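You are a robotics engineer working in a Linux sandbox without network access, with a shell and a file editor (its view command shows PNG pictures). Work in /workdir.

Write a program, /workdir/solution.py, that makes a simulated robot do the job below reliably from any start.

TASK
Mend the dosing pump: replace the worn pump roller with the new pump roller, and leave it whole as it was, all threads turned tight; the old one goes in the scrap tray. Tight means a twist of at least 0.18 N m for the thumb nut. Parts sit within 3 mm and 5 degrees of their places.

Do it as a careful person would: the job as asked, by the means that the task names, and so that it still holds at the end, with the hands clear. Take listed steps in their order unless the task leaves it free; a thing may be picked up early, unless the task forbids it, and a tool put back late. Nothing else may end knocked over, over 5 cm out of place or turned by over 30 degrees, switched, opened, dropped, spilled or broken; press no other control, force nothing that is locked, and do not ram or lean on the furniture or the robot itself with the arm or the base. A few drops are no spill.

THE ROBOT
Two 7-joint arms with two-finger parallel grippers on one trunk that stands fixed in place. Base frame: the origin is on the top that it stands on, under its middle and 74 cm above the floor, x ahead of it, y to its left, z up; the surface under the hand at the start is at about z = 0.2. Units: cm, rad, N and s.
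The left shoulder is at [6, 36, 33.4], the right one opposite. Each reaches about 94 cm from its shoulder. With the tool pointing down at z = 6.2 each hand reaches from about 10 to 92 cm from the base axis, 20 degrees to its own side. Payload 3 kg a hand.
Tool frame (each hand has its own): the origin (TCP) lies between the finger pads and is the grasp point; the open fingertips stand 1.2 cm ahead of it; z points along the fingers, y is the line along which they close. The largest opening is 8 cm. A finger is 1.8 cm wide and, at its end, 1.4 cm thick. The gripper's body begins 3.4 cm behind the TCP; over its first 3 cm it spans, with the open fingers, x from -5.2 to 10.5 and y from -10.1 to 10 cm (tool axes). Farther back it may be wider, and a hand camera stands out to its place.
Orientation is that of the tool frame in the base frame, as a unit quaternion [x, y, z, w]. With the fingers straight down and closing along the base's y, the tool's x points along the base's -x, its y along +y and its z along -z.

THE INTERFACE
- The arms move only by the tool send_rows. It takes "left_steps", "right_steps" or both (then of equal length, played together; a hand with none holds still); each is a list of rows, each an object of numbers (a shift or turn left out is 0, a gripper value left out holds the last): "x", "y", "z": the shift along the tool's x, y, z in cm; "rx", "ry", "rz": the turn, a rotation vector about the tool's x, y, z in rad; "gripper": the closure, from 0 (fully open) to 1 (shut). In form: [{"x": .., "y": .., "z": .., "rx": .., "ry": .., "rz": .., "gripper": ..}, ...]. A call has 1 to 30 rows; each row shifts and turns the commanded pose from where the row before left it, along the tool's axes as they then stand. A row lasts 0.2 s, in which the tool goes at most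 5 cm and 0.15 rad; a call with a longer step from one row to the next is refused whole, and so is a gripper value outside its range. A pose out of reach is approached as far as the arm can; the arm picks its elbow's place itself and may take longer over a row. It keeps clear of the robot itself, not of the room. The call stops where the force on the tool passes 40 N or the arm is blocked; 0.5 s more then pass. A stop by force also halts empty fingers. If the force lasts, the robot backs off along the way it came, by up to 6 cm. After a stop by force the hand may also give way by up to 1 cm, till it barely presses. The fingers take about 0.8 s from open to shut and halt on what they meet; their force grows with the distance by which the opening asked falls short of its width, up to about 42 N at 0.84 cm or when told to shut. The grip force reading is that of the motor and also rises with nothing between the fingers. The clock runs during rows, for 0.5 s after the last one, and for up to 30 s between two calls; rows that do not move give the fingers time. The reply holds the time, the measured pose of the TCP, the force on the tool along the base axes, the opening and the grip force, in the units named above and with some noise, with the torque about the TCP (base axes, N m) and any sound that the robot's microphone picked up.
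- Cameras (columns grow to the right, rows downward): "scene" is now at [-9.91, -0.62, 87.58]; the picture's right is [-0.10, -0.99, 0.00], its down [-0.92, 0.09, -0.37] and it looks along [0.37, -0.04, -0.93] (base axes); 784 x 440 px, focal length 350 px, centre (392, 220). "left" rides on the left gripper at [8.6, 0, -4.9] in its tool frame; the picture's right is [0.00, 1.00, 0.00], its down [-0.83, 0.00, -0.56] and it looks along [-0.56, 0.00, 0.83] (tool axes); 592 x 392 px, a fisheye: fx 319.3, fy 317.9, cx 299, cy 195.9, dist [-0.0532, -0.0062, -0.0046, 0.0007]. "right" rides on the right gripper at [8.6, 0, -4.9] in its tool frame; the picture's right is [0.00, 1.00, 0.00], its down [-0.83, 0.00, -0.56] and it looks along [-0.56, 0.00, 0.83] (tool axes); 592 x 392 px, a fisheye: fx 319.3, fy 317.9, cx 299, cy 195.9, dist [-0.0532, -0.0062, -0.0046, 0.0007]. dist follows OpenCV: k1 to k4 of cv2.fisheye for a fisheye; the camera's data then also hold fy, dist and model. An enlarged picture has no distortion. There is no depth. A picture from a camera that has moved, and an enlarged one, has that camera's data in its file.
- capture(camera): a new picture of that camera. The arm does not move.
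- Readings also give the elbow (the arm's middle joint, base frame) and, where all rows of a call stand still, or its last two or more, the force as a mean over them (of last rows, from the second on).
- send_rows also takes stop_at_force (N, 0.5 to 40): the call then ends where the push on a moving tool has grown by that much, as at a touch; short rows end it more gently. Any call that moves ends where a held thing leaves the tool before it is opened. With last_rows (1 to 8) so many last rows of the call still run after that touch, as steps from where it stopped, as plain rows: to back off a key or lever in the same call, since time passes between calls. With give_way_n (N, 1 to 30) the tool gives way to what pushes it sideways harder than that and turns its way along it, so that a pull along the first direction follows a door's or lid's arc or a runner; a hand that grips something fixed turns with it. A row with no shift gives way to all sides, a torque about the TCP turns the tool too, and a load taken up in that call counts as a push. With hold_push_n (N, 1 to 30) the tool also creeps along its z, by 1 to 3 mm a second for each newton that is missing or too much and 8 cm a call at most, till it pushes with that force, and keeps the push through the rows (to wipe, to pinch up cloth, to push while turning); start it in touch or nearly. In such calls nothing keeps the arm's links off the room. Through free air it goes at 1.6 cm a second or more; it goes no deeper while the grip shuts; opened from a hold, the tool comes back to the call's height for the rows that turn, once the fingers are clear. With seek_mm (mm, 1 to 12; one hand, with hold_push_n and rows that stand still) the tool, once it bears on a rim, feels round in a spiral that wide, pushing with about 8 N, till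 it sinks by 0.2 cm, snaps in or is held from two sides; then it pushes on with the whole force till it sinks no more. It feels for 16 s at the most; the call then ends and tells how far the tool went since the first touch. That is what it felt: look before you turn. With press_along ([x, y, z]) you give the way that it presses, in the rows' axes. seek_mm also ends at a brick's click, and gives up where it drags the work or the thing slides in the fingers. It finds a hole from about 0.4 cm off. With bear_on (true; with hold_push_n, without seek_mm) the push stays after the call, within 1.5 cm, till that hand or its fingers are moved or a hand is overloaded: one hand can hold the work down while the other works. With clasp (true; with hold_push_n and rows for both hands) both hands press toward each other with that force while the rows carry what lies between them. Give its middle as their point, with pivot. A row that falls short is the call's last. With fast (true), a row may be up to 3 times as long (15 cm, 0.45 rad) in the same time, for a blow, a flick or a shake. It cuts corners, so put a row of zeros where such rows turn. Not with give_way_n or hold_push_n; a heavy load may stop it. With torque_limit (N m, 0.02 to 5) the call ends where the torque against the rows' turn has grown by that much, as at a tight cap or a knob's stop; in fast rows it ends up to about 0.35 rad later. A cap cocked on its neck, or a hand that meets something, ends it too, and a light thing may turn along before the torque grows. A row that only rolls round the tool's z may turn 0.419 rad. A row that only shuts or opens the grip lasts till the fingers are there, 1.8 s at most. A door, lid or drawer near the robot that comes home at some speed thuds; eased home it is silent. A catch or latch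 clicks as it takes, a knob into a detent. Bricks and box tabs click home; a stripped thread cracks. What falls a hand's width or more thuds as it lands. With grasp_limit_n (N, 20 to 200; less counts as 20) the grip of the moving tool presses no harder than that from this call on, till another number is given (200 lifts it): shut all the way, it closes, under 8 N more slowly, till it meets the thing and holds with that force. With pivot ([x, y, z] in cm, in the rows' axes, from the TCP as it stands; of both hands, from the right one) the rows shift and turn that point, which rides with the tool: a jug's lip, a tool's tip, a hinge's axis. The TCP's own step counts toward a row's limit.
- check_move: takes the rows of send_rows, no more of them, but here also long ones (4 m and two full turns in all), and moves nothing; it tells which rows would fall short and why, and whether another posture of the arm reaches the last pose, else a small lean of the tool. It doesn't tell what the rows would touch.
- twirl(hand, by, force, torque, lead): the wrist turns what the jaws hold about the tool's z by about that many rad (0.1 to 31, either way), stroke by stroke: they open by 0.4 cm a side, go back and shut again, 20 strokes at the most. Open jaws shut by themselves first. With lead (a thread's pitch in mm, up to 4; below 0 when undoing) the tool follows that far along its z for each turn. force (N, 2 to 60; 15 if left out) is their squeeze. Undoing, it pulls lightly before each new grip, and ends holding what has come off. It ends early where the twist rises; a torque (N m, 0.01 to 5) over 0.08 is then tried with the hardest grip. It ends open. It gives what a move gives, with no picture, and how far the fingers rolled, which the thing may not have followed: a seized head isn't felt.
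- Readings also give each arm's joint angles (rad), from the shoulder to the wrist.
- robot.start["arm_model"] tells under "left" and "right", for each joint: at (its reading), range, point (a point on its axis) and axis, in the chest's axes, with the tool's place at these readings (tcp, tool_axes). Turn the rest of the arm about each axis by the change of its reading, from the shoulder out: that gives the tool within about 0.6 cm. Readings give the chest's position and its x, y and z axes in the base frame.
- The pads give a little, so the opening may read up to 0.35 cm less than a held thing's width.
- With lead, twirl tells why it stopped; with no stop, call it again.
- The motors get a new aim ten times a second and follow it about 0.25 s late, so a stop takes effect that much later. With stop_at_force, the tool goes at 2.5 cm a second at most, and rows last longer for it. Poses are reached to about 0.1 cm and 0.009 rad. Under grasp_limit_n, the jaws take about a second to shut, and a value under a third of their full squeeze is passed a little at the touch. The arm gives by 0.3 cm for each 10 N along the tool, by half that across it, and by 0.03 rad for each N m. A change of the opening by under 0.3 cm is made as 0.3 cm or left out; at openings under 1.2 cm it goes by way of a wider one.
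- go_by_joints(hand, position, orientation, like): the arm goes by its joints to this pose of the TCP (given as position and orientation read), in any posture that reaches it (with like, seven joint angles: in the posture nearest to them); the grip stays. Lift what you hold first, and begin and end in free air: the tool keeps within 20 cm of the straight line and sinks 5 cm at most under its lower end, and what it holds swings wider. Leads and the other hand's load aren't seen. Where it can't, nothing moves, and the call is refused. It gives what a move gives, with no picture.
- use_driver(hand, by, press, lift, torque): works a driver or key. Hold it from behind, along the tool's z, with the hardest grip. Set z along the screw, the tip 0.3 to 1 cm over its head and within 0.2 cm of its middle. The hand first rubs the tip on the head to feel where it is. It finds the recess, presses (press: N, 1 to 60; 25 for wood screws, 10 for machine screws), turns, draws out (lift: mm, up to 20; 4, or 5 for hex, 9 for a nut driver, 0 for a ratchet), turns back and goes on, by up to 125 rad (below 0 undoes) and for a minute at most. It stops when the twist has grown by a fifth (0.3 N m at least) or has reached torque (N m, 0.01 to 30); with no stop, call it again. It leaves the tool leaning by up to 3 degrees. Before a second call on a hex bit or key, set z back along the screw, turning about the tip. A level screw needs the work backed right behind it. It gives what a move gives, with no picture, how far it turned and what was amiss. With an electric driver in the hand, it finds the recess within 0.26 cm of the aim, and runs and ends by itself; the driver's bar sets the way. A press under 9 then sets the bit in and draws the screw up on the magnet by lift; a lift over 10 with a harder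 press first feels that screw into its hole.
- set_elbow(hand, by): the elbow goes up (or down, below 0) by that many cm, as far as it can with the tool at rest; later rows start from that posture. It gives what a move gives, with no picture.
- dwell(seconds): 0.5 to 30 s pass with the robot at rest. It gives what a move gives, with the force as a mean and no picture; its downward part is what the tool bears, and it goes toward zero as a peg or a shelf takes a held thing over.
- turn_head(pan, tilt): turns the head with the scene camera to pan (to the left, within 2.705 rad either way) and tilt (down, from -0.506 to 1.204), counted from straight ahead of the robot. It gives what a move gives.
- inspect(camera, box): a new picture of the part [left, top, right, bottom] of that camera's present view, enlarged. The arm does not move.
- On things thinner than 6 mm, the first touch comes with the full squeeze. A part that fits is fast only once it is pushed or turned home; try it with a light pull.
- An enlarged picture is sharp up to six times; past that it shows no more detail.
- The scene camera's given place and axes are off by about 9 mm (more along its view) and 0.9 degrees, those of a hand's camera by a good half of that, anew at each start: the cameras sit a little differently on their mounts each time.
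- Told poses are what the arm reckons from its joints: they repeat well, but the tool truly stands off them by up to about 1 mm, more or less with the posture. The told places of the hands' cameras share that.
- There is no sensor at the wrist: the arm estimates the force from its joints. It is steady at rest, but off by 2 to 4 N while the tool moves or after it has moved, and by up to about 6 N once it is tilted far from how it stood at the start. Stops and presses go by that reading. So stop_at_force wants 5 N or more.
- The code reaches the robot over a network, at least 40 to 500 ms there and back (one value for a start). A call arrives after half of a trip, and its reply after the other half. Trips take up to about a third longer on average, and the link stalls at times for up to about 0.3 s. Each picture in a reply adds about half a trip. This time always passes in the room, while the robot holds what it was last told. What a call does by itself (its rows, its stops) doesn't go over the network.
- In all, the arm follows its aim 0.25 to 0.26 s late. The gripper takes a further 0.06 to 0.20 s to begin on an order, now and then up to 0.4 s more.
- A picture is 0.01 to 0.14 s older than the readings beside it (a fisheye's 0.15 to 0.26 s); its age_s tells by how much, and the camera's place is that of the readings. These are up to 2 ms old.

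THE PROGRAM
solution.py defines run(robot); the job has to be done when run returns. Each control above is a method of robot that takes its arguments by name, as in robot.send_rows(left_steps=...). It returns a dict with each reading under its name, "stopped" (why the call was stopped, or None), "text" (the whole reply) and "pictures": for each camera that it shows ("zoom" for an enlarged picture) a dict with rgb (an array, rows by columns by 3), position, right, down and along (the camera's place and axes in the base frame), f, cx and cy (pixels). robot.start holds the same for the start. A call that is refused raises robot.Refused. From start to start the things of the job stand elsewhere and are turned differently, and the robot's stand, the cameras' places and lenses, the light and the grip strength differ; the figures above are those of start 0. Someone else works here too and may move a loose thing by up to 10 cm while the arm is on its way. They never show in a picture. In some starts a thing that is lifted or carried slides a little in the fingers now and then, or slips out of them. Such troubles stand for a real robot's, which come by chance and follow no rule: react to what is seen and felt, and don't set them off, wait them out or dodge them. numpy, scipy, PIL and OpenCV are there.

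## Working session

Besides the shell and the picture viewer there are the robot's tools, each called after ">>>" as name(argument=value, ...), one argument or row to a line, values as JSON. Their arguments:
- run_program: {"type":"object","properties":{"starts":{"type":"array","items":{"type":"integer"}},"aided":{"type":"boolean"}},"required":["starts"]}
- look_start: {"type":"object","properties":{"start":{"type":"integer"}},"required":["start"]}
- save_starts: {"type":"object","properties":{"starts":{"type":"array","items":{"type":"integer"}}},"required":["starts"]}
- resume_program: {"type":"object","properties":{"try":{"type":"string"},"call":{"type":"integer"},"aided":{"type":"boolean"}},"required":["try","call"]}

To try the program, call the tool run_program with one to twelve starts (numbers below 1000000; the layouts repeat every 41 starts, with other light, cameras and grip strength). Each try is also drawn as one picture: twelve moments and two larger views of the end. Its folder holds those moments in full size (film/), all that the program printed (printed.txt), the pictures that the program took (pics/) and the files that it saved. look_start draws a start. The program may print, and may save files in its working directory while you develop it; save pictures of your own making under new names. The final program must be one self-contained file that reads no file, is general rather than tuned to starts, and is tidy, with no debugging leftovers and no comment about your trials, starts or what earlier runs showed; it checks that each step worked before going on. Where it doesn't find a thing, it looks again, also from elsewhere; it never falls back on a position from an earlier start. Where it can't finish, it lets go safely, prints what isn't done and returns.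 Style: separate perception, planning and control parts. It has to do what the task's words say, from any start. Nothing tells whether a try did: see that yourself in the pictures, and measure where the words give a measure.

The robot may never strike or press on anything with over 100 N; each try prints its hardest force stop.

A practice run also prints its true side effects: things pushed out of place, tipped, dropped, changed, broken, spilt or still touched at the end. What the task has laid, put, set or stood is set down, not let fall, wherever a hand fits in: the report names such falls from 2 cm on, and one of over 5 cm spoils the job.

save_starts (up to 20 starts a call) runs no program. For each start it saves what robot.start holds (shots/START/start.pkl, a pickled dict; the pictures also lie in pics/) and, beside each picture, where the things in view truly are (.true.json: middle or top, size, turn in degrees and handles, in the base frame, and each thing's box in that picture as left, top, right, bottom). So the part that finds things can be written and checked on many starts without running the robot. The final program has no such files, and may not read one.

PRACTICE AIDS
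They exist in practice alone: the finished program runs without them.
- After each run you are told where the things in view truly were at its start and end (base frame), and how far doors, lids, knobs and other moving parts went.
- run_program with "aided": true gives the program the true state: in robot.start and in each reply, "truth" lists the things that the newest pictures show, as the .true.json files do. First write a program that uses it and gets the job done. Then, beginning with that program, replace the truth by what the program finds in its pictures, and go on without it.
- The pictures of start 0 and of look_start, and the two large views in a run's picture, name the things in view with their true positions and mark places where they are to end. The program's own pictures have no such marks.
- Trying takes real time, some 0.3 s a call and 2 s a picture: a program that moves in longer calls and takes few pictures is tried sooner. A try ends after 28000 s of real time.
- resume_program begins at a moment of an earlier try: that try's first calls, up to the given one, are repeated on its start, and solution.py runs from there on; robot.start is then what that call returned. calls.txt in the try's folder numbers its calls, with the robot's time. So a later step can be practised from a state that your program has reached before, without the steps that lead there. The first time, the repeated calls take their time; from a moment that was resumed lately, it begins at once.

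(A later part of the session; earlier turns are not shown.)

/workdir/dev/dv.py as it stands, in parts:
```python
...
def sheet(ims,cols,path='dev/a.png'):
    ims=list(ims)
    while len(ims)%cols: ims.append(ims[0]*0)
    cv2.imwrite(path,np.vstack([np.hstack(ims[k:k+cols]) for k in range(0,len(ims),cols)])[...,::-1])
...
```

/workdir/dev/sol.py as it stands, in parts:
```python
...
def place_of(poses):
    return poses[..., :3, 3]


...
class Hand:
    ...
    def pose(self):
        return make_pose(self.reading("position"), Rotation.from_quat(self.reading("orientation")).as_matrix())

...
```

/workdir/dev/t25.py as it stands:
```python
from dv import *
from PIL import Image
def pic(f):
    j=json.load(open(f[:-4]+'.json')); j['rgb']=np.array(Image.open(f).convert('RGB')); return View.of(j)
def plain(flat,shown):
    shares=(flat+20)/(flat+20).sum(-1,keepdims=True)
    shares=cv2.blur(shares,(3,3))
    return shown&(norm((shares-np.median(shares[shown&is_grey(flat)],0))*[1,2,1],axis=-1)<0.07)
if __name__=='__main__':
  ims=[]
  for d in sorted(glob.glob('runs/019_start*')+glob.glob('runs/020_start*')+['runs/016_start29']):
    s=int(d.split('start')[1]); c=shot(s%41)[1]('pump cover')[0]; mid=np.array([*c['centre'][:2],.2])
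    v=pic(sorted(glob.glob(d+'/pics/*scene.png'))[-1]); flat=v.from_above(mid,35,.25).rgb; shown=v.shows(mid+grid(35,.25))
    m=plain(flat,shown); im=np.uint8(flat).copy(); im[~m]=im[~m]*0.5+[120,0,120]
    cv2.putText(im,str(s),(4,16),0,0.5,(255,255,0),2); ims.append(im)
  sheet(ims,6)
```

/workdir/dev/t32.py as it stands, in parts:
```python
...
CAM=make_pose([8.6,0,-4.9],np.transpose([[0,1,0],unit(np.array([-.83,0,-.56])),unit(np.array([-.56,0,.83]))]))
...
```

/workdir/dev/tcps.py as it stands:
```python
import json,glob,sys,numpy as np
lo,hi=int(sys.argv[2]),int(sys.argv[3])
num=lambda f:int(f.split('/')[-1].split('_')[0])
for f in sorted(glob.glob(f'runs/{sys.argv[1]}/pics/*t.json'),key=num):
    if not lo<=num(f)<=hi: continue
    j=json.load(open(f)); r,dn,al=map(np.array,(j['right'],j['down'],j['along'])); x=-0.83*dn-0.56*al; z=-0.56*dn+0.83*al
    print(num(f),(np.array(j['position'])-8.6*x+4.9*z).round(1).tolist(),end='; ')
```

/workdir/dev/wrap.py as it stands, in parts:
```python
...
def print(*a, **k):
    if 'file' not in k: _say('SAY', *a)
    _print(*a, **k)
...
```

>>> run_program(
  starts=[136,58,125,130,135,137,139,142,144,147,151,153],
)

```text
start 136: the program ran to its end; ended at 1924 s after 963 calls; force stops 0; side effects: none; picture: runs/025_start136/film.png
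truly, at the start (base frame, cm): pump roller middle [15.8, 24.8, 1.1], turned 79.0 degrees; pump roller middle [27.1, 8.6, 6.9], turned -90.0 degrees; pump roller middle [27.1, 12.4, 6.9], turned -90.0 degrees; pump cover middle [26.0, 10.5, 8.6], turned -90.0 degrees; thumb nut middle [26.0, 16.5, 9.1], turned -90.0 degrees; thumb nut middle [26.0, 4.5, 9.1], turned -90.0 degrees; worn pump roller middle [23.8, 10.5, 6.9], turned -90.0 degrees; doser scrap top [25.5, -9.6, 0.6], turned -126.0 degrees; dosing pump leaflet middle [46.8, 19.6, 13.5], turned -95.0 degrees; onion end middle [80.0, 14.1, 15.9], turned -70.0 degrees; coffee cup middle [81.2, -3.9, 17.3], turned -20.0 degrees; dinner plate middle [83.5, 16.5, 15.2], turned -50.0 degrees; cabbage stalk middle [83.0, 19.0, 16.0], turned -90.0 degrees; carrot end middle [85.9, 13.2, 15.8], turned -79.0 degrees; saucer middle [79.0, -17.0, 14.9], turned -90.0 degrees; soup bowl middle [95.5, -6.5, 17.2], turned -90.0 degrees
truly, at the end (base frame, cm): pump roller middle [23.8, 10.5, 6.9], turned 152.0 degrees; pump roller middle [27.1, 8.6, 6.9], turned -90.0 degrees; pump roller middle [27.1, 12.4, 6.9], turned -90.0 degrees; pump cover middle [25.9, 10.5, 8.6], turned -90.0 degrees; thumb nut middle [26.0, 16.5, 9.1], turned -119.0 degrees; thumb nut middle [-3.0, 24.5, 1.3], turned -144.0 degrees; worn pump roller middle [25.6, -9.4, 1.7], turned -83.0 degrees; doser scrap top [25.5, -9.6, 0.6], turned -126.0 degrees
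Done: look round.
Trying again, as the second thumb nut has slipped out of the fingers.
Trying again, as the second thumb nut is not to be found.
Done: take off the nuts.
Done: take off the cover.
Done: scrap the worn roller.
Done: fit the new roller.
Done: put the cover back.
Trying again, as no hand can get at the second thumb nut.
Trying again, as the right arm was stopped: it finds no way.
Trying again, as the second thumb nut is not to be found.
Trying again, as the second thumb nut is not to be found.
Trying again, as no hand can get at the second thumb nut.
Trying again, as no hand can get at the second thumb nut.
Trying again, as no hand can get at the second thumb nut.
Trying again, as no hand can get at the second thumb nut.
Trying again, as no hand can get at the second thumb nut.
Trying again, as no hand can get at the second thumb nut.
Giving up, as the second thumb nut could not be brought to its place.
Not done: screw the nuts tight, check the scrap tray.

start 58: the program ran to its end; ended at 1478 s after 633 calls; force stops 0; side effects: none; picture: runs/025_start58/film.png
truly, at the start (base frame, cm): pump roller middle [13.3, 24.4, 1.1], turned -4.0 degrees; pump roller middle [27.1, 8.6, 6.9], turned -90.0 degrees; pump roller middle [27.1, 12.4, 6.9], turned -90.0 degrees; pump cover middle [26.0, 10.5, 8.6], turned -90.0 degrees; thumb nut middle [26.0, 16.5, 9.1], turned -90.0 degrees; thumb nut middle [26.0, 4.5, 9.1], turned -90.0 degrees; worn pump roller middle [23.8, 10.5, 6.9], turned -90.0 degrees; doser scrap top [30.8, -8.8, 0.6], turned -75.0 degrees; coffee cup middle [81.2, -3.9, 17.3], turned -20.0 degrees; onion end middle [80.0, 14.2, 15.9], turned -70.0 degrees; saucer middle [79.0, -17.0, 14.9], turned -90.0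 degrees; carrot end middle [85.9, 13.2, 15.8], turned -79.0 degrees; dinner plate middle [83.5, 16.5, 15.2], turned -50.0 degrees; cabbage stalk middle [83.0, 19.0, 16.0], turned -90.0 degrees; dosing pump leaflet middle [53.9, 17.3, 13.5], turned -88.0 degrees; soup bowl middle [95.5, -6.5, 17.2], turned -90.0 degrees
truly, at the end (base frame, cm): pump roller middle [23.8, 10.5, 6.9], turned 88.0 degrees; pump roller middle [27.1, 8.6, 6.9], turned -90.0 degrees; pump roller middle [27.1, 12.4, 6.9], turned -90.0 degrees; pump cover middle [26.0, 10.5, 8.6], turned -90.0 degrees; thumb nut middle [26.0, 16.5, 9.1], turned 94.0 degrees; thumb nut middle [26.0, 4.5, 9.1], turned -92.0 degrees; worn pump roller middle [30.7, -8.9, 1.7], turned -170.0 degrees; doser scrap top [30.8, -8.8, 0.6], turned -75.0 degrees; dosing pump leaflet middle [53.9, 17.3, 13.5], turned -88.0 degrees; scrap tray middle [30.8, -8.8, 1.3], turned -75.0 degrees
Done: look round.
Done: take off the nuts.
Done: take off the cover.
Done: scrap the worn roller.
Done: fit the new roller.
Done: put the cover back.
Done: screw the nuts tight.
Done: check the scrap tray.

start 125: the program ran to its end; ended at 1291 s after 585 calls; force stops 0; side effects: none; picture: runs/025_start125/film.png
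truly, at the start (base frame, cm): pump roller middle [29.8, 37.4, 1.3], turned 43.0 degrees; pump roller middle [32.1, 13.6, 6.9], turned -90.0 degrees; pump roller middle [32.1, 17.4, 6.9], turned -90.0 degrees; pump cover middle [31.0, 15.5, 8.6], turned -90.0 degrees; thumb nut middle [31.0, 21.5, 9.1], turned -90.0 degrees; thumb nut middle [31.0, 9.5, 9.1], turned -90.0 degrees; worn pump roller middle [28.8, 15.5, 6.9], turned -90.0 degrees; doser scrap top [12.3, 18.1, 0.4], turned -84.0 degrees; dosing pump leaflet middle [54.0, 25.4, 13.5], turned -96.0 degrees; coffee cup middle [86.2, 1.1, 17.3], turned -20.0 degrees; flushing cap middle [41.7, -18.0, 1.0], turned -90.0 degrees
truly, at the end (base frame, cm): pump roller middle [28.9, 15.5, 6.9], turned 37.0 degrees; pump roller middle [32.1, 13.6, 6.9], turned -90.0 degrees; pump roller middle [32.1, 17.4, 6.9], turned -90.0 degrees; pump cover middle [31.0, 15.5, 8.6], turned -89.0 degrees; thumb nut middle [31.0, 21.5, 9.1], turned 33.0 degrees; thumb nut middle [31.0, 9.5, 9.1], turned 36.0 degrees; worn pump roller middle [12.2, 18.3, 1.5], turned 173.0 degrees; doser scrap top [12.3, 18.1, 0.4], turned -84.0 degrees; scrap tray middle [12.3, 18.1, 1.1], turned -84.0 degrees
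Done: look round.
Done: take off the nuts.
Done: take off the cover.
Done: scrap the worn roller.
Done: fit the new roller.
Done: put the cover back.
Done: screw the nuts tight.
Done: check the scrap tray.

start 130: the program ran to its end; ended at 1389 s after 602 calls; force stops 0; side effects: none; picture: runs/025_start130/film.png
truly, at the start (base frame, cm): pump roller middle [30.1, -1.3, 1.3], turned 75.0 degrees; pump roller middle [27.1, 8.6, 6.9], turned -90.0 degrees; pump roller middle [27.1, 12.4, 6.9], turned -90.0 degrees; pump cover middle [26.0, 10.5, 8.6], turned -90.0 degrees; thumb nut middle [26.0, 16.5, 9.1], turned -90.0 degrees; thumb nut middle [26.0, 4.5, 9.1], turned -90.0 degrees; worn pump roller middle [23.8, 10.5, 6.9], turned -90.0 degrees; doser scrap top [20.0, -9.1, 0.6], turned -28.0 degrees; coffee cup middle [81.2, -3.9, 17.3], turned -20.0 degrees; dosing pump leaflet middle [52.5, 10.3, 13.5], turned -86.0 degrees; saucer middle [79.0, -17.0, 14.9], turned -90.0 degrees; onion end middle [80.0, 14.1, 15.9], turned -70.0 degrees; cutlery cup middle [78.0, -32.5, 20.3], turned -90.0 degrees; carrot end middle [85.9, 13.2, 15.8], turned -79.0 degrees; dinner plate middle [83.5, 16.5, 15.2], turned -50.0 degrees; flushing cap middle [36.7, -23.0, 1.0], turned -90.0 degrees
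truly, at the end (base frame, cm): pump roller middle [23.7, 10.5, 6.9], turned 170.0 degrees; pump roller middle [27.1, 8.6, 6.9], turned -90.0 degrees; pump roller middle [27.1, 12.4, 6.9], turned -90.0 degrees; pump cover middle [26.0, 10.5, 8.6], turned -90.0 degrees; thumb nut middle [26.0, 16.5, 9.1], turned 54.0 degrees; thumb nut middle [26.0, 4.5, 9.1], turned 50.0 degrees; worn pump roller middle [19.7, -9.1, 1.7], turned 127.0 degrees; doser scrap top [20.0, -9.1, 0.6], turned -28.0 degrees; dosing pump leaflet middle [52.5, 10.3, 13.5], turned -86.0 degrees; scrap tray middle [20.0, -9.1, 1.3], turned -28.0 degrees
Done: look round.
Done: take off the nuts.
Done: take off the cover.
Done: scrap the worn roller.
Done: fit the new roller.
Done: put the cover back.
Done: screw the nuts tight.
Done: check the scrap tray.

start 135: the program ran to its end; ended at 1237 s after 573 calls; force stops 0; side effects: none; picture: runs/025_start135/film.png
truly, at the start (base frame, cm): pump roller middle [29.1, 36.8, 1.3], turned 1.0 degrees; pump roller middle [32.1, 13.6, 6.9], turned -90.0 degrees; pump roller middle [32.1, 17.4, 6.9], turned -90.0 degrees; pump cover middle [31.0, 15.5, 8.6], turned -90.0 degrees; thumb nut middle [31.0, 21.5, 9.1], turned -90.0 degrees; thumb nut middle [31.0, 9.5, 9.1], turned -90.0 degrees; worn pump roller middle [28.8, 15.5, 6.9], turned -90.0 degrees; doser scrap top [29.2, -1.0, 0.6], turned -109.0 degrees; coffee cup middle [86.2, 1.1, 17.3], turned -20.0 degrees; dosing pump leaflet middle [57.5, 18.3, 13.5], turned -91.0 degrees; saucer middle [84.0, -12.0, 14.9], turned -90.0 degrees; onion end middle [85.0, 19.1, 15.9], turned -70.0 degrees; carrot end middle [90.9, 18.2, 15.8], turned -79.0 degrees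; dinner plate middle [88.5, 21.5, 15.2], turned -50.0 degrees; cabbage stalk middle [88.0, 24.0, 16.0], turned -90.0 degrees; cutlery cup middle [83.0, -27.5, 20.3], turned -90.0 degrees
truly, at the end (base frame, cm): pump roller middle [28.8, 15.5, 6.9], turned -5.0 degrees; pump roller middle [32.1, 13.6, 6.9], turned -90.0 degrees; pump roller middle [32.1, 17.4, 6.9], turned -90.0 degrees; pump cover middle [31.0, 15.4, 8.6], turned -90.0 degrees; thumb nut middle [31.0, 21.5, 9.1], turned 55.0 degrees; thumb nut middle [31.0, 9.5, 9.1], turned -22.0 degrees; worn pump roller middle [29.2, -0.9, 1.7], turned -20.0 degrees; doser scrap top [29.2, -1.0, 0.6], turned -109.0 degrees; scrap tray middle [29.2, -1.0, 1.3], turned -109.0 degrees; dosing pump leaflet middle [57.5, 18.3, 13.5], turned -91.0 degrees
Done: look round.
Done: take off the nuts.
Done: take off the cover.
Done: scrap the worn roller.
Done: fit the new roller.
Done: put the cover back.
Done: screw the nuts tight.
Done: check the scrap tray.

start 137: the program ran to its end; ended at 1224 s after 590 calls; force stops 0; side effects: none; picture: runs/025_start137/film.png
truly, at the start (base frame, cm): pump roller middle [26.6, 35.8, 1.3], turned 118.0 degrees; pump roller middle [32.1, 13.6, 6.9], turned -90.0 degrees; pump roller middle [32.1, 17.4, 6.9], turned -90.0 degrees; pump cover middle [31.0, 15.5, 8.6], turned -90.0 degrees; thumb nut middle [31.0, 21.5, 9.1], turned -90.0 degrees; thumb nut middle [31.0, 9.5, 9.1], turned -90.0 degrees; worn pump roller middle [28.8, 15.5, 6.9], turned -90.0 degrees; doser scrap top [35.2, -6.7, 0.6], turned -68.0 degrees; dosing pump leaflet middle [58.2, 17.5, 13.5], turned -87.0 degrees; coffee cup middle [86.2, 1.1, 17.3], turned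 -20.0 degrees; onion end middle [85.0, 19.1, 15.9], turned -70.0 degrees; saucer middle [84.0, -12.0, 14.9], turned -90.0 degrees; scrap tray middle [35.2, -6.7, 1.3], turned -68.0 degrees; dinner plate middle [88.5, 21.5, 15.2], turned -50.0 degrees; cabbage stalk middle [88.0, 24.0, 16.0], turned -90.0 degrees; carrot end middle [90.9, 18.2, 15.8], turned -79.0 degrees
truly, at the end (base frame, cm): pump roller middle [28.9, 15.5, 6.9], turned 108.0 degrees; pump roller middle [32.1, 13.6, 6.9], turned -90.0 degrees; pump roller middle [32.1, 17.4, 6.9], turned -90.0 degrees; pump cover middle [31.0, 15.6, 8.6], turned -90.0 degrees; thumb nut middle [31.0, 21.5, 9.1], turned 122.0 degrees; thumb nut middle [31.0, 9.5, 9.1], turned 65.0 degrees; worn pump roller middle [35.0, -6.8, 1.7], turned 173.0 degrees; doser scrap top [35.2, -6.7, 0.6], turned -68.0 degrees; dosing pump leaflet middle [58.2, 17.5, 13.5], turned -87.0 degrees; scrap tray middle [35.2, -6.7, 1.3], turned -68.0 degrees; flushing cap middle [41.7, -18.0, 1.0], turned -90.0 degrees; flushing cap middle [34.2, -20.5, 1.0], turned -90.0 degrees
Done: look round.
Done: take off the nuts.
Done: take off the cover.
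Done: scrap the worn roller.
Done: fit the new roller.
Done: put the cover back.
Done: screw the nuts tight.
Done: check the scrap tray.

start 139: the program ran to its end; ended at 1249 s after 605 calls; force stops 0; side effects: none; picture: runs/025_start139/film.png
truly, at the start (base frame, cm): pump roller middle [15.6, 2.2, 1.1], turned 106.0 degrees; pump roller middle [27.1, 8.6, 6.9], turned -90.0 degrees; pump roller middle [27.1, 12.4, 6.9], turned -90.0 degrees; pump cover middle [26.0, 10.5, 8.6], turned -90.0 degrees; thumb nut middle [26.0, 16.5, 9.1], turned -90.0 degrees; thumb nut middle [26.0, 4.5, 9.1], turned -90.0 degrees; worn pump roller middle [23.8, 10.5, 6.9], turned -90.0 degrees; doser scrap top [23.5, -7.8, 0.6], turned -111.0 degrees; coffee cup middle [81.2, -3.9, 17.3], turned -20.0 degrees; dosing pump leaflet middle [48.4, 11.3, 13.5], turned -72.0 degrees; saucer middle [79.0, -17.0, 14.9], turned -90.0 degrees; onion end middle [80.0, 14.1, 15.9], turned -70.0 degrees; cutlery cup middle [78.0, -32.5, 20.3], turned -90.0 degrees; carrot end middle [85.9, 13.2, 15.8], turned -79.0 degrees; dinner plate middle [83.5, 16.5, 15.2], turned -50.0 degrees; flushing cap middle [36.7, -23.0, 1.0], turned -90.0 degrees
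truly, at the end (base frame, cm): pump roller middle [23.8, 10.5, 6.9], turned 49.0 degrees; pump roller middle [27.1, 8.6, 6.9], turned -90.0 degrees; pump roller middle [27.1, 12.4, 6.9], turned -90.0 degrees; pump cover middle [26.1, 10.4, 8.6], turned -90.0 degrees; thumb nut middle [26.0, 16.5, 9.1], turned 68.0 degrees; thumb nut middle [26.0, 4.5, 9.1], turned -22.0 degrees; worn pump roller middle [23.4, -7.6, 1.7], turned -40.0 degrees; doser scrap top [23.5, -7.8, 0.6], turned -111.0 degrees; dosing pump leaflet middle [48.4, 11.3, 13.5], turned -72.0 degrees; scrap tray middle [23.5, -7.8, 1.3], turned -111.0 degrees
Done: look round.
Done: take off the nuts.
Done: take off the cover.
Done: scrap the worn roller.
Done: fit the new roller.
Done: put the cover back.
Done: screw the nuts tight.
Done: check the scrap tray.

start 142: the program ran to its end; ended at 1453 s after 600 calls; force stops 0; side effects: none; picture: runs/025_start142/film.png
truly, at the start (base frame, cm): pump roller middle [34.6, 30.3, 1.3], turned 122.0 degrees; pump roller middle [27.1, 8.6, 6.9], turned -90.0 degrees; pump roller middle [27.1, 12.4, 6.9], turned -90.0 degrees; pump cover middle [26.0, 10.5, 8.6], turned -90.0 degrees; thumb nut middle [26.0, 16.5, 9.1], turned -90.0 degrees; thumb nut middle [26.0, 4.5, 9.1], turned -90.0 degrees; worn pump roller middle [23.8, 10.5, 6.9], turned -90.0 degrees; doser scrap top [22.6, -6.8, 0.6], turned -61.0 degrees; coffee cup middle [81.2, -3.9, 17.3], turned -20.0 degrees; saucer middle [79.0, -17.0, 14.9], turned -90.0 degrees; onion end middle [80.0, 14.1, 15.9], turned -70.0 degrees; dosing pump leaflet middle [52.6, 7.7, 13.5], turned -89.0 degrees; carrot end middle [85.9, 13.2, 15.8], turned -79.0 degrees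; dinner plate middle [83.5, 16.5, 15.2], turned -50.0 degrees; cabbage stalk middle [83.0, 19.0, 16.0], turned -90.0 degrees; soup bowl middle [95.5, -6.5, 17.2], turned -90.0 degrees
truly, at the end (base frame, cm): pump roller middle [23.8, 10.5, 6.9], turned 164.0 degrees; pump roller middle [27.1, 8.6, 6.9], turned -90.0 degrees; pump roller middle [27.1, 12.4, 6.9], turned -90.0 degrees; pump cover middle [26.0, 10.5, 8.6], turned -90.0 degrees; thumb nut middle [26.0, 16.5, 9.1], turned -32.0 degrees; thumb nut middle [26.0, 4.5, 9.1], turned -101.0 degrees; worn pump roller middle [22.3, -6.7, 1.7], turned -51.0 degrees; doser scrap top [22.6, -6.8, 0.6], turned -61.0 degrees; dosing pump leaflet middle [52.6, 7.7, 13.5], turned -89.0 degrees; scrap tray middle [22.6, -6.8, 1.3], turned -61.0 degrees
Done: look round.
Done: take off the nuts.
Done: take off the cover.
Done: scrap the worn roller.
Done: fit the new roller.
Done: put the cover back.
Done: screw the nuts tight.
Done: check the scrap tray.

start 144: the program ran to its end; ended at 1283 s after 630 calls; force stops 0; side effects: none; picture: runs/025_start144/film.png
truly, at the start (base frame, cm): pump roller middle [18.8, 21.7, 1.3], turned -55.0 degrees; pump roller middle [27.1, 8.6, 6.9], turned -90.0 degrees; pump roller middle [27.1, 12.4, 6.9], turned -90.0 degrees; pump cover middle [26.0, 10.5, 8.6], turned -90.0 degrees; thumb nut middle [26.0, 16.5, 9.1], turned -90.0 degrees; thumb nut middle [26.0, 4.5, 9.1], turned -90.0 degrees; worn pump roller middle [23.8, 10.5, 6.9], turned -90.0 degrees; doser scrap top [16.6, -6.8, 0.6], turned -91.0 degrees; dosing pump leaflet middle [48.8, 12.6, 13.5], turned -78.0 degrees; coffee cup middle [81.2, -3.9, 17.3], turned -20.0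 degrees; onion end middle [80.0, 14.2, 15.9], turned -70.0 degrees; saucer middle [79.0, -17.0, 14.9], turned -90.0 degrees; dinner plate middle [83.5, 16.5, 15.2], turned -50.0 degrees; cabbage stalk middle [83.0, 19.0, 16.0], turned -90.0 degrees; carrot end middle [85.9, 13.2, 15.8], turned -79.0 degrees; flushing cap middle [36.7, -23.0, 1.0], turned -90.0 degrees
truly, at the end (base frame, cm): pump roller middle [23.9, 10.5, 6.9], turned -148.0 degrees; pump roller middle [27.1, 8.6, 6.9], turned -90.0 degrees; pump roller middle [27.1, 12.4, 6.9], turned -90.0 degrees; pump cover middle [26.0, 10.5, 8.6], turned -90.0 degrees; thumb nut middle [26.0, 16.5, 9.1], turned -115.0 degrees; thumb nut middle [26.0, 4.5, 9.1], turned 68.0 degrees; worn pump roller middle [16.4, -6.7, 1.7], turned 47.0 degrees; doser scrap top [16.6, -6.8, 0.6], turned -91.0 degrees; dosing pump leaflet middle [48.8, 12.6, 13.5], turned -78.0 degrees; scrap tray middle [16.5, -6.8, 1.3], turned -91.0 degrees
Done: look round.
Done: take off the nuts.
Done: take off the cover.
Done: scrap the worn roller.
Done: fit the new roller.
Done: put the cover back.
Done: screw the nuts tight.
Done: check the scrap tray.

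start 147: the program ran to its end; ended at 1261 s after 601 calls; force stops 0; side effects: none; picture: runs/025_start147/film.png
truly, at the start (base frame, cm): pump roller middle [17.3, 16.2, 1.3], turned -70.0 degrees; pump roller middle [27.1, 8.6, 6.9], turned -90.0 degrees; pump roller middle [27.1, 12.4, 6.9], turned -90.0 degrees; pump cover middle [26.0, 10.5, 8.6], turned -90.0 degrees; thumb nut middle [26.0, 16.5, 9.1], turned -90.0 degrees; thumb nut middle [26.0, 4.5, 9.1], turned -90.0 degrees; worn pump roller middle [23.8, 10.5, 6.9], turned -90.0 degrees; doser scrap top [25.2, -8.0, 0.6], turned -72.0 degrees; dosing pump leaflet middle [45.5, 8.9, 13.5], turned -85.0 degrees; coffee cup middle [81.2, -3.9, 17.3], turned -20.0 degrees; onion end middle [80.0, 14.2, 15.9], turned -70.0 degrees; saucer middle [79.0, -17.0, 14.9], turned -90.0 degrees; scrap tray middle [25.2, -8.0, 1.3], turned -72.0 degrees; flushing cap middle [36.7, -23.0, 1.0], turned -90.0 degrees; dinner plate middle [83.5, 16.5, 15.2], turned -50.0 degrees; cabbage stalk middle [83.0, 19.0, 16.0], turned -90.0 degrees
truly, at the end (base frame, cm): pump roller middle [23.8, 10.5, 6.9], turned -70.0 degrees; pump roller middle [27.1, 8.6, 6.9], turned -90.0 degrees; pump roller middle [27.1, 12.4, 6.9], turned -90.0 degrees; pump cover middle [25.9, 10.5, 8.6], turned -90.0 degrees; thumb nut middle [26.0, 16.5, 9.1], turned 75.0 degrees; thumb nut middle [26.0, 4.5, 9.1], turned 33.0 degrees; worn pump roller middle [25.0, -7.9, 1.7], turned 38.0 degrees; doser scrap top [25.2, -8.0, 0.6], turned -72.0 degrees; dosing pump leaflet middle [45.5, 8.9, 13.5], turned -85.0 degrees; scrap tray middle [25.2, -8.0, 1.3], turned -72.0 degrees
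Done: look round.
Done: take off the nuts.
Done: take off the cover.
Done: scrap the worn roller.
Done: fit the new roller.
Done: put the cover back.
Done: screw the nuts tight.
Done: check the scrap tray.

start 151: the program ran to its end; ended at 1342 s after 657 calls; force stops 0; side effects: none; picture: runs/025_start151/film.png
truly, at the start (base frame, cm): pump roller middle [24.0, 56.2, 1.3], turned 125.0 degrees; pump roller middle [32.1, 33.6, 6.9], turned -90.0 degrees; pump roller middle [32.1, 37.4, 6.9], turned -90.0 degrees; pump cover middle [31.0, 35.5, 8.6], turned -90.0 degrees; thumb nut middle [31.0, 41.5, 9.1], turned -90.0 degrees; thumb nut middle [31.0, 29.5, 9.1], turned -90.0 degrees; worn pump roller middle [28.8, 35.5, 6.9], turned -90.0 degrees; doser scrap top [34.9, 18.0, 0.6], turned -102.0 degrees; dosing pump leaflet middle [56.9, 33.7, 13.5], turned -94.0 degrees; cutlery cup middle [83.0, -7.5, 20.3], turned -90.0 degrees; saucer middle [84.0, 8.0, 14.9], turned -90.0 degrees; flushing cap middle [41.7, 2.0, 1.0], turned -90.0 degrees; wash arm middle [48.5, -6.2, 1.5], turned -90.0 degrees; coffee cup middle [86.2, 21.1, 17.3], turned -20.0 degrees; drive jet middle [41.7, -3.5, 1.1], turned -90.0 degrees; scrap tray middle [34.9, 18.0, 1.3], turned -102.0 degrees
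truly, at the end (base frame, cm): pump roller middle [28.8, 35.5, 6.9], turned -37.0 degrees; pump roller middle [32.1, 33.6, 6.9], turned -90.0 degrees; pump roller middle [32.1, 37.4, 6.9], turned -90.0 degrees; pump cover middle [31.0, 35.5, 8.6], turned -90.0 degrees; thumb nut middle [31.0, 41.5, 9.1], turned -59.0 degrees; thumb nut middle [31.0, 29.5, 9.1], turned -58.0 degrees; worn pump roller middle [34.9, 18.1, 1.7], turned -42.0 degrees; doser scrap top [34.9, 18.0, 0.6], turned -102.0 degrees; flushing cap middle [41.7, 2.0, 1.0], turned -90.0 degrees; dosing pump leaflet middle [56.9, 33.7, 13.5], turned -94.0 degrees; drive jet middle [41.7, -3.5, 1.1], turned -90.0 degrees; wash arm middle [48.5, -6.2, 1.5], turned -90.0 degrees; scrap tray middle [34.9, 18.0, 1.3], turned -102.0 degrees; flushing cap middle [34.2, -0.5, 1.0], turned -90.0 degrees; wash jet middle [41.7, -9.0, 1.1], turned -90.0 degrees; saucer middle [84.0, 8.0, 14.9], turned -90.0 degrees
Done: look round.
Done: take off the nuts.
Done: take off the cover.
Done: scrap the worn roller.
Done: fit the new roller.
Done: put the cover back.
Done: screw the nuts tight.
Done: check the scrap tray.

start 153: the program ran to its end; ended at 1263 s after 601 calls; force stops 0; side effects: none; picture: runs/025_start153/film.png
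truly, at the start (base frame, cm): pump roller middle [23.2, 26.5, 1.3], turned 162.0 degrees; pump roller middle [27.1, 8.6, 6.9], turned -90.0 degrees; pump roller middle [27.1, 12.4, 6.9], turned -90.0 degrees; pump cover middle [26.0, 10.5, 8.6], turned -90.0 degrees; thumb nut middle [26.0, 16.5, 9.1], turned -90.0 degrees; thumb nut middle [26.0, 4.5, 9.1], turned -90.0 degrees; worn pump roller middle [23.8, 10.5, 6.9], turned -90.0 degrees; doser scrap top [22.0, -5.1, 0.6], turned -112.0 degrees; dosing pump leaflet middle [47.8, 15.2, 13.5], turned -89.0 degrees; onion end middle [80.0, 14.2, 15.9], turned -70.0 degrees; coffee cup middle [81.2, -3.9, 17.3], turned -20.0 degrees; cabbage stalk middle [83.0, 19.0, 16.0], turned -90.0 degrees; dinner plate middle [83.5, 16.5, 15.2], turned -50.0 degrees; carrot end middle [85.9, 13.2, 15.8], turned -79.0 degrees; saucer middle [79.0, -17.0, 14.9], turned -90.0 degrees; soup bowl middle [95.5, -6.5, 17.2], turned -90.0 degrees
truly, at the end (base frame, cm): pump roller middle [23.8, 10.5, 6.9], turned -177.0 degrees; pump roller middle [27.1, 8.6, 6.9], turned -90.0 degrees; pump roller middle [27.1, 12.4, 6.9], turned -90.0 degrees; pump cover middle [26.0, 10.5, 8.6], turned -91.0 degrees; thumb nut middle [26.0, 16.5, 9.1], turned 90.0 degrees; thumb nut middle [26.0, 4.5, 9.1], turned 82.0 degrees; worn pump roller middle [21.8, -5.1, 1.7], turned -173.0 degrees; doser scrap top [22.0, -5.1, 0.6], turned -112.0 degrees; dosing pump leaflet middle [47.8, 15.2, 13.5], turned -89.0 degrees; scrap tray middle [22.0, -5.1, 1.3], turned -112.0 degrees
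Done: look round.
Done: take off the nuts.
Done: take off the cover.
Done: scrap the worn roller.
Done: fit the new roller.
Done: put the cover back.
Done: screw the nuts tight.
Done: check the scrap tray.
```

```bash
cd /workdir && python3 dev/tcps.py 025_start136 230 400; echo; echo; python3 dev/tcps.py 025_start136 640 1100; echo; python3 - <<'EOF'
import sys; sys.path.insert(0,'dev')
from t25 import *
from t32 import CAM
ims=[]
for f in sorted(glob.glob('runs/025_start136/pics/*t.png'),key=lambda f:int(f.split('/')[-1].split('_')[0])):
    v=pic(f); p=place_of(v.pose@inv(CAM))
    if norm(p[:2]-[-3,24.5])<12:
        im=np.uint8(v.rgb).copy(); cv2.putText(im,f.split('/')[-1],(70,20),0,.7,(255,0,255),2); ims.append(im)
print(len(ims)); sheet(ims[:9],3)
EOF
```

```text
237 [26.1, 4.4, 11.5]; 240 [26.0, 4.3, 13.6]; 247 [14.0, 8.5, 13.1]; 251 [13.6, 8.8, 22.3]; 273 [31.6, 8.8, 22.3]; 281 [4.9, 11.4, 20.1]; 287 [8.8, 20.2, 21.4]; 294 [10.2, -5.2, 21.3]; 299 [22.6, 24.5, 22.2]; 308 [22.6, -6.7, 22.2]; 315 [1.4, 17.6, 8.4]; 319 [1.1, 17.7, 8.3]; 321 [1.1, 17.7, 8.3]; 325 [13.6, 8.9, 22.2]; 347 [31.5, 8.8, 22.3]; 355 [0.7, 11.9, 21.4]; 359 [7.5, 19.3, 21.4]; 368 [1.4, 17.6, 8.4]; 372 [1.2, 17.8, 8.3]; 381 [9.7, -3.7, 21.4]; 387 [22.7, 24.5, 22.2]; 391 [22.7, -6.7, 22.2]; 

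643 [30.6, 27.0, 6.6]; 648 [30.7, 27.0, 3.3]; 651 [30.7, 27.0, 6.5]; 655 [26.1, 16.6, 13.6]; 658 [26.1, 16.6, 12.1]; 713 [26.1, 16.5, 18.6]; 717 [26.2, 16.6, 17.8]; 727 [0.7, 18.5, 9.5]; 731 [0.7, 18.5, 9.4]; 748 [-8.1, 22.1, 9.5]; 752 [-8.3, 22.5, 9.4]; 760 [-8.3, 22.3, 6.5]; 764 [-8.3, 22.2, 6.4]; 766 [-8.3, 22.2, 6.4]; 770 [-11.8, 24.0, 20.2]; 774 [-8.3, 23.6, 9.4]; 779 [-8.2, 23.6, 9.3]; 805 [-16.9, 8.4, 21.4]; 810 [-20.0, 24.0, 22.2]; 826 [21.2, 21.1, 21.3]; 830 [12.0, 5.5, 21.5]; 834 [25.0, 15.9, 19.4]; 838 [24.9, 16.7, 19.5]; 846 [9.1, 22.9, 62.9]; 852 [4.8, 17.2, 20.2]; 888 [18.8, 21.2, 22.3]; 901 [6.9, 8.5, 22.3]; 905 [6.9, 8.5, 22.3]; 915 [0.6, 18.8, 9.4]; 919 [0.6, 18.5, 9.4]; 933 [0.7, 18.5, 9.4]; 937 [0.5, 18.5, 9.4]; 952 [0.7, 18.4, 9.4]; 956 [0.6, 18.5, 9.4]; 973 [0.7, 18.5, 9.5]; 977 [0.6, 18.5, 9.5]; 993 [0.7, 18.5, 9.6]; 997 [0.6, 18.5, 9.4]; 1015 [0.6, 18.4, 9.4]; 1019 [0.6, 18.5, 9.4]; 
31
```

View /workdir/dev/a.png

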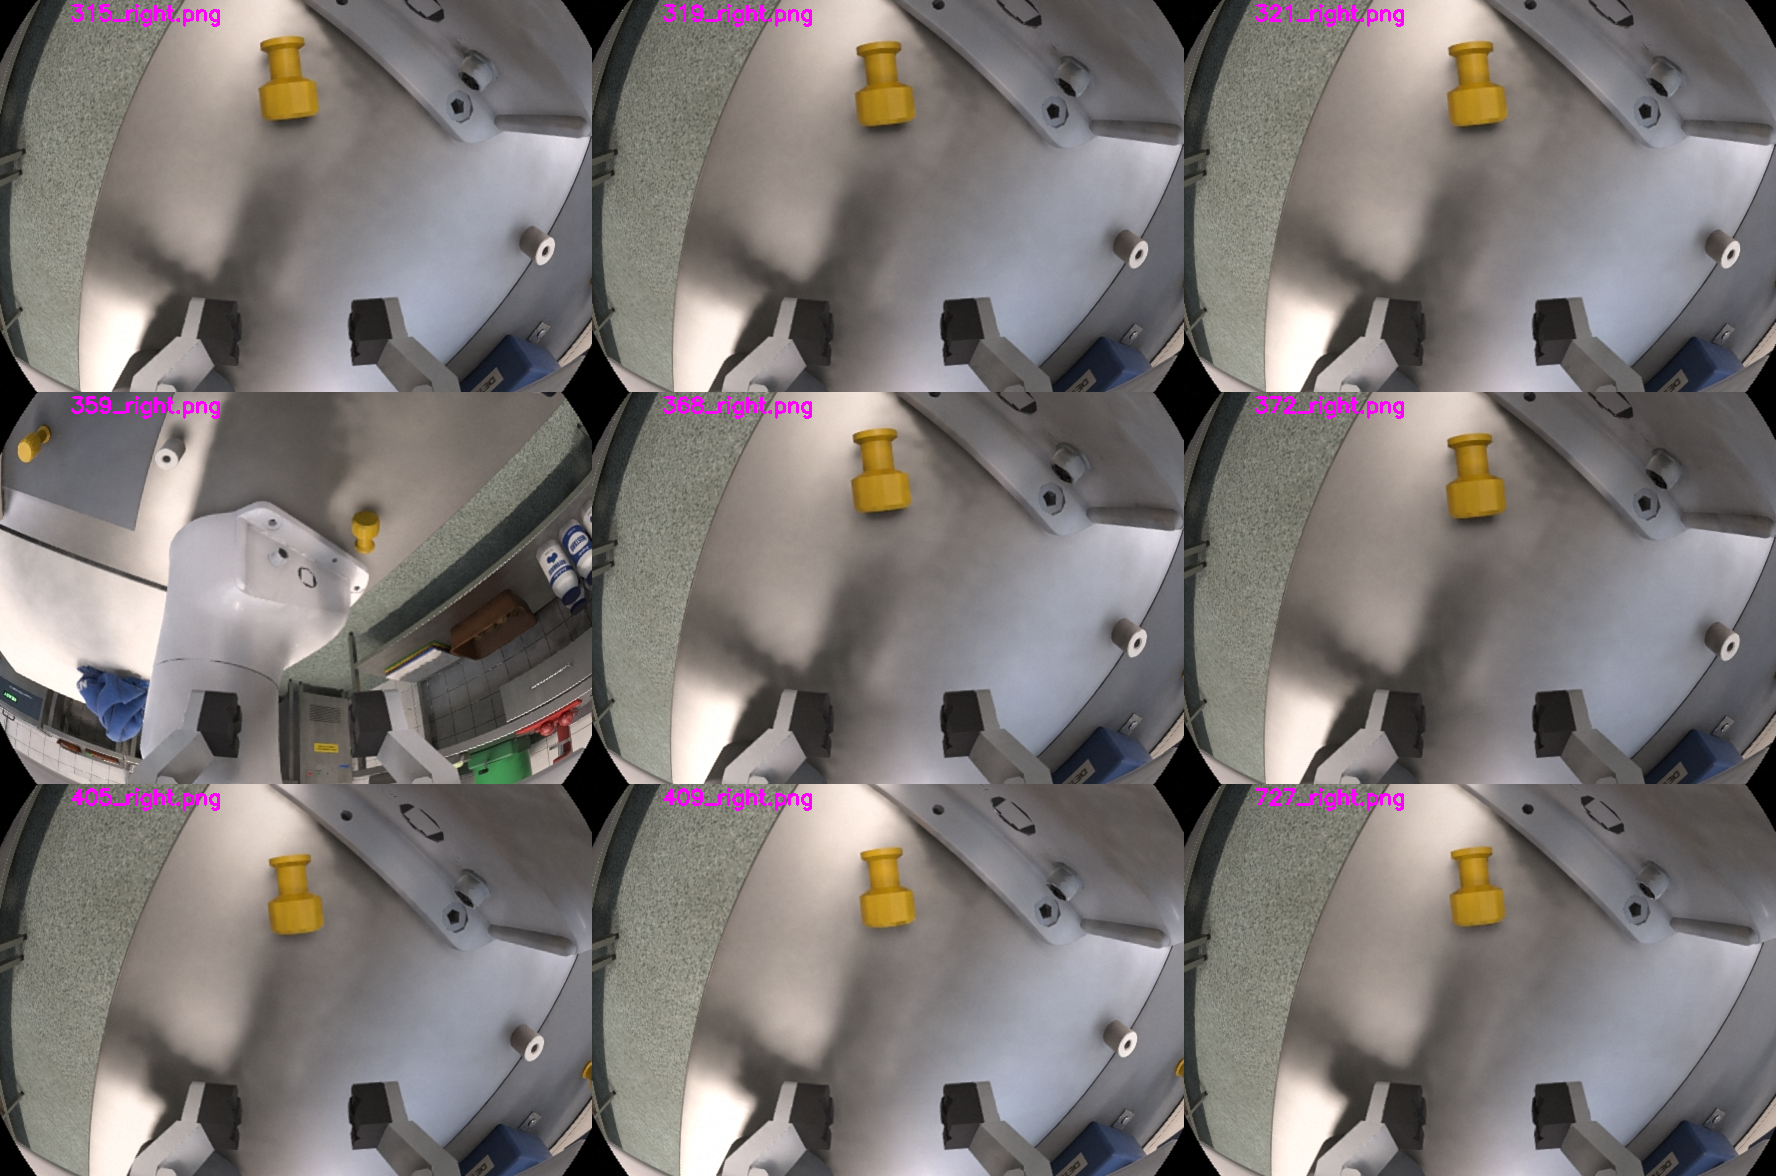

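```bash
cd /workdir && md5sum solution.py dev/final_023.py && wc -l solution.py && ls && cat dev/endpics.py && ls -d */ && ls runs 2>/dev/null | tail -20
```

```text
11dd8a139d0254ea228f8c2c6a195282  solution.py
11dd8a139d0254ea228f8c2c6a195282  dev/final_023.py
1862 solution.py
dev
pics
runs
shots
solution.py
src
start0
from PIL import Image, ImageDraw
import glob,sys
ims=[]
for r in sys.argv[1:]:
    fs=sorted((f for f in glob.glob(f'runs/{r}/pics/*.png') if 'left' in f or 'right' in f),key=lambda f:int(f.split('/')[-1].split('_')[0]))
    for f in (fs[-6],fs[-5],fs[-3]):
        m=Image.open(f).convert('RGB'); ImageDraw.Draw(m).text((60,5),r,fill=(255,0,255)); ims.append(m)
o=Image.new('RGB',(592*3,392*(len(ims)//3)))
for i,m in enumerate(ims): o.paste(m,((i%3)*592,(i//3)*392))
o.save('/tmp/end.png')
dev/
pics/
runs/
shots/
src/
start0/
024_start134
024_start136
024_start149
024_start155
024_start162
024_start58
024_start67
024_start93
025_start125
025_start130
025_start135
025_start136
025_start137
025_start139
025_start142
025_start144
025_start147
025_start151
025_start153
025_start58
```

```bash
cd /workdir && grep -n -i -E "open\(|imwrite|pickle|truth|debug|start [0-9]|trial|TODO|run [0-9]" solution.py | head -20; awk 'length>120' solution.py | wc -l; python3 -m pyflakes solution.py 2>&1 | head; grep -n -E "^# |^class |^def " solution.py | head -200
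```

```text
423:        def misfit(trial):
425:                                   for (view, pose), (edges, _) in zip(arrangement(trial * play), found)])
1139:            self.open(lost.shape.width + FINGER_ROOM)
1207:    def open(self, opening):
1226:        self.open(self.load_width + FINGER_ROOM)
1673:            hand.open(NUT.width + FINGER_ROOM)
1737:        hand.open(width + FINGER_ROOM)
1751:            hand.open(width + FINGER_ROOM)
0
python3.13: No module named pyflakes
20:# ======================================================================================================
21:# Geometry
22:# ======================================================================================================
27:def unit(vectors):
31:def rotation(vectors):
35:def rotation_vector(poses):
39:def make_pose(position, axes=np.eye(3)):
45:def shift(x=0.0, y=0.0, z=0.0):
49:def turn(x=0.0, y=0.0, z=0.0):
53:def place_of(poses):
57:def transform(poses, points):
62:def lean_of(pose):
66:def evenly(count, whole=2 * np.pi):
70:def lathe(*rings, y=0.0):
76:def rounded_rectangle(height, half_x, half_y, radius):
81:def grid(half_span, step):
88:class Solid(NamedTuple):
104:def corner_distance(a, b):
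108:def box(half_x, half_y, foot, top, x=0.0, y=0.0, rounding=0.0, wall=np.inf):
112:def cylinder(radius, foot, top, x=0.0, y=0.0, wall=np.inf):
116:# ======================================================================================================
117:# Models of the things
118:# ======================================================================================================
123:def hue(*shares, weights=1):
131:def lightness(rgb):
135:def warmth(rgb):
139:def blueness(rgb):
151:class Shape:
179:def on_bench(point):
183:def round_about(point):
188:def turned(pose, count, whole=2 * np.pi):
192:def roller_shape(colour, sure):
241:# ======================================================================================================
242:# Perception
243:# ======================================================================================================
257:class View:
302:class Outline(NamedTuple):
309:class Sighting(NamedTuple):
314:def outline(view, shape, pose):
342:def edge_field(rgb, colour):
350:def search(view, shape, middle, half_span, rests=None, least=0.3):
380:def distinct(sightings, shape, each=1):
390:def find_edges(view, shape, pose, reach):
414:def fit_edges(shape, arrangement, play, reach):
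439:def match(view, shape, pose):
444:def nudged(shape, pose, values, axes=np.eye(3)):
449:def refine(views, shape, pose, play, reach=None, axes=np.eye(3)):
456:def fit_askew(views, shape, sightings):
468:def fit_held(view, shape, pose, tool):
479:def best_first(sightings):
483:def best_of(sightings):
487:def spot(view, shape, middle, half_span, play=RESTING, rests=None, possible=bool):
493:def is_promising(sighting, shape, near):
498:def is_white(view, shape, pose):
505:def is_grey(rgb):
509:def settled(views, shape, pose, before):
521:def calibrate(views, shape, pose):
541:def refine_leaflet(views, pose):
549:def coloured_points(view, middle, half_span):
559:def bare_radius(view, points):
568:# ======================================================================================================
569:# Planning
570:# ======================================================================================================
585:def balls_in_box(low, high, radius):
592:def balls_along(start, end, radius):
606:def hand_balls(opening, load=None, held=None):
617:def angle_about(axis, start, end):
621:def two_turns(first, second, start, end, branch):
632:class Arm:
731:class Obstacles:
766:class Stance(NamedTuple):
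772:def raised(poses, by):
778:def between(start, end, step):
783:class Planner:
928:def symmetries(shape):
936:def grips(shape):
951:def sways(thing):
957:def lift_to_mat(thing):
962:class Places(NamedTuple):
968:def attitudes(shape, lying=False):
978:def onward_grips(shape, lying):
991:def spread_over(frames, places):
998:class Thing:
1009:class Scene:
1065:# ======================================================================================================
1066:# Control
1067:# ======================================================================================================
1079:class Setback(Exception):
1083:class Refusal(Setback):
1087:class Slip(Exception):
1091:class Hand:
1254:class Mover:
1313:class Scout:
1554:class Aside:
1595:class IntoTray(Aside):
1614:class OntoSeat:
1656:class OntoStud(OntoSeat):
1679:class Fitter:
1789:class Repair:
1847:def title(step):
1851:def persist(step, *arguments):
1861:def run(robot):
```

```bash
cd /workdir && md5sum solution.py && for r in runs/025_*; do echo "== $r"; ls $r | tr '\n' ' '; echo; cat $r/printed.txt | tail -12; done
```

```text
11dd8a139d0254ea228f8c2c6a195282  solution.py
== runs/025_start125
calls.txt film film.png pics printed.txt solution.py 
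Done: look round.
Done: take off the nuts.
Done: take off the cover.
Done: scrap the worn roller.
Done: fit the new roller.
Done: put the cover back.
Done: screw the nuts tight.
Done: check the scrap tray.
== runs/025_start130
calls.txt film film.png pics printed.txt solution.py 
Done: look round.
Done: take off the nuts.
Done: take off the cover.
Done: scrap the worn roller.
Done: fit the new roller.
Done: put the cover back.
Done: screw the nuts tight.
Done: check the scrap tray.
== runs/025_start135
calls.txt film film.png pics printed.txt solution.py 
Done: look round.
Done: take off the nuts.
Done: take off the cover.
Done: scrap the worn roller.
Done: fit the new roller.
Done: put the cover back.
Done: screw the nuts tight.
Done: check the scrap tray.
== runs/025_start136
calls.txt film film.png pics printed.txt solution.py 
Trying again, as no hand can get at the second thumb nut.
Trying again, as the right arm was stopped: it finds no way.
Trying again, as the second thumb nut is not to be found.
Trying again, as the second thumb nut is not to be found.
Trying again, as no hand can get at the second thumb nut.
Trying again, as no hand can get at the second thumb nut.
Trying again, as no hand can get at the second thumb nut.
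Trying again, as no hand can get at the second thumb nut.
Trying again, as no hand can get at the second thumb nut.
Trying again, as no hand can get at the second thumb nut.
Giving up, as the second thumb nut could not be brought to its place.
Not done: screw the nuts tight, check the scrap tray.
== runs/025_start137
calls.txt film film.png pics printed.txt solution.py 
Done: look round.
Done: take off the nuts.
Done: take off the cover.
Done: scrap the worn roller.
Done: fit the new roller.
Done: put the cover back.
Done: screw the nuts tight.
Done: check the scrap tray.
== runs/025_start139
calls.txt film film.png pics printed.txt solution.py 
Done: look round.
Done: take off the nuts.
Done: take off the cover.
Done: scrap the worn roller.
Done: fit the new roller.
Done: put the cover back.
Done: screw the nuts tight.
Done: check the scrap tray.
== runs/025_start142
calls.txt film film.png pics printed.txt solution.py 
Done: look round.
Done: take off the nuts.
Done: take off the cover.
Done: scrap the worn roller.
Done: fit the new roller.
Done: put the cover back.
Done: screw the nuts tight.
Done: check the scrap tray.
== runs/025_start144
calls.txt film film.png pics printed.txt solution.py 
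Done: look round.
Done: take off the nuts.
Done: take off the cover.
Done: scrap the worn roller.
Done: fit the new roller.
Done: put the cover back.
Done: screw the nuts tight.
Done: check the scrap tray.
== runs/025_start147
calls.txt film film.png pics printed.txt solution.py 
Done: look round.
Done: take off the nuts.
Done: take off the cover.
Done: scrap the worn roller.
Done: fit the new roller.
Done: put the cover back.
Done: screw the nuts tight.
Done: check the scrap tray.
== runs/025_start151
calls.txt film film.png pics printed.txt solution.py 
Done: look round.
Done: take off the nuts.
Done: take off the cover.
Done: scrap the worn roller.
Done: fit the new roller.
Done: put the cover back.
Done: screw the nuts tight.
Done: check the scrap tray.
== runs/025_start153
calls.txt film film.png pics printed.txt solution.py 
Done: look round.
Done: take off the nuts.
Done: take off the cover.
Done: scrap the worn roller.
Done: fit the new roller.
Done: put the cover back.
Done: screw the nuts tight.
Done: check the scrap tray.
== runs/025_start58
calls.txt film film.png pics printed.txt solution.py 
Done: look round.
Done: take off the nuts.
Done: take off the cover.
Done: scrap the worn roller.
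Done: fit the new roller.
Done: put the cover back.
Done: screw the nuts tight.
Done: check the scrap tray.
```

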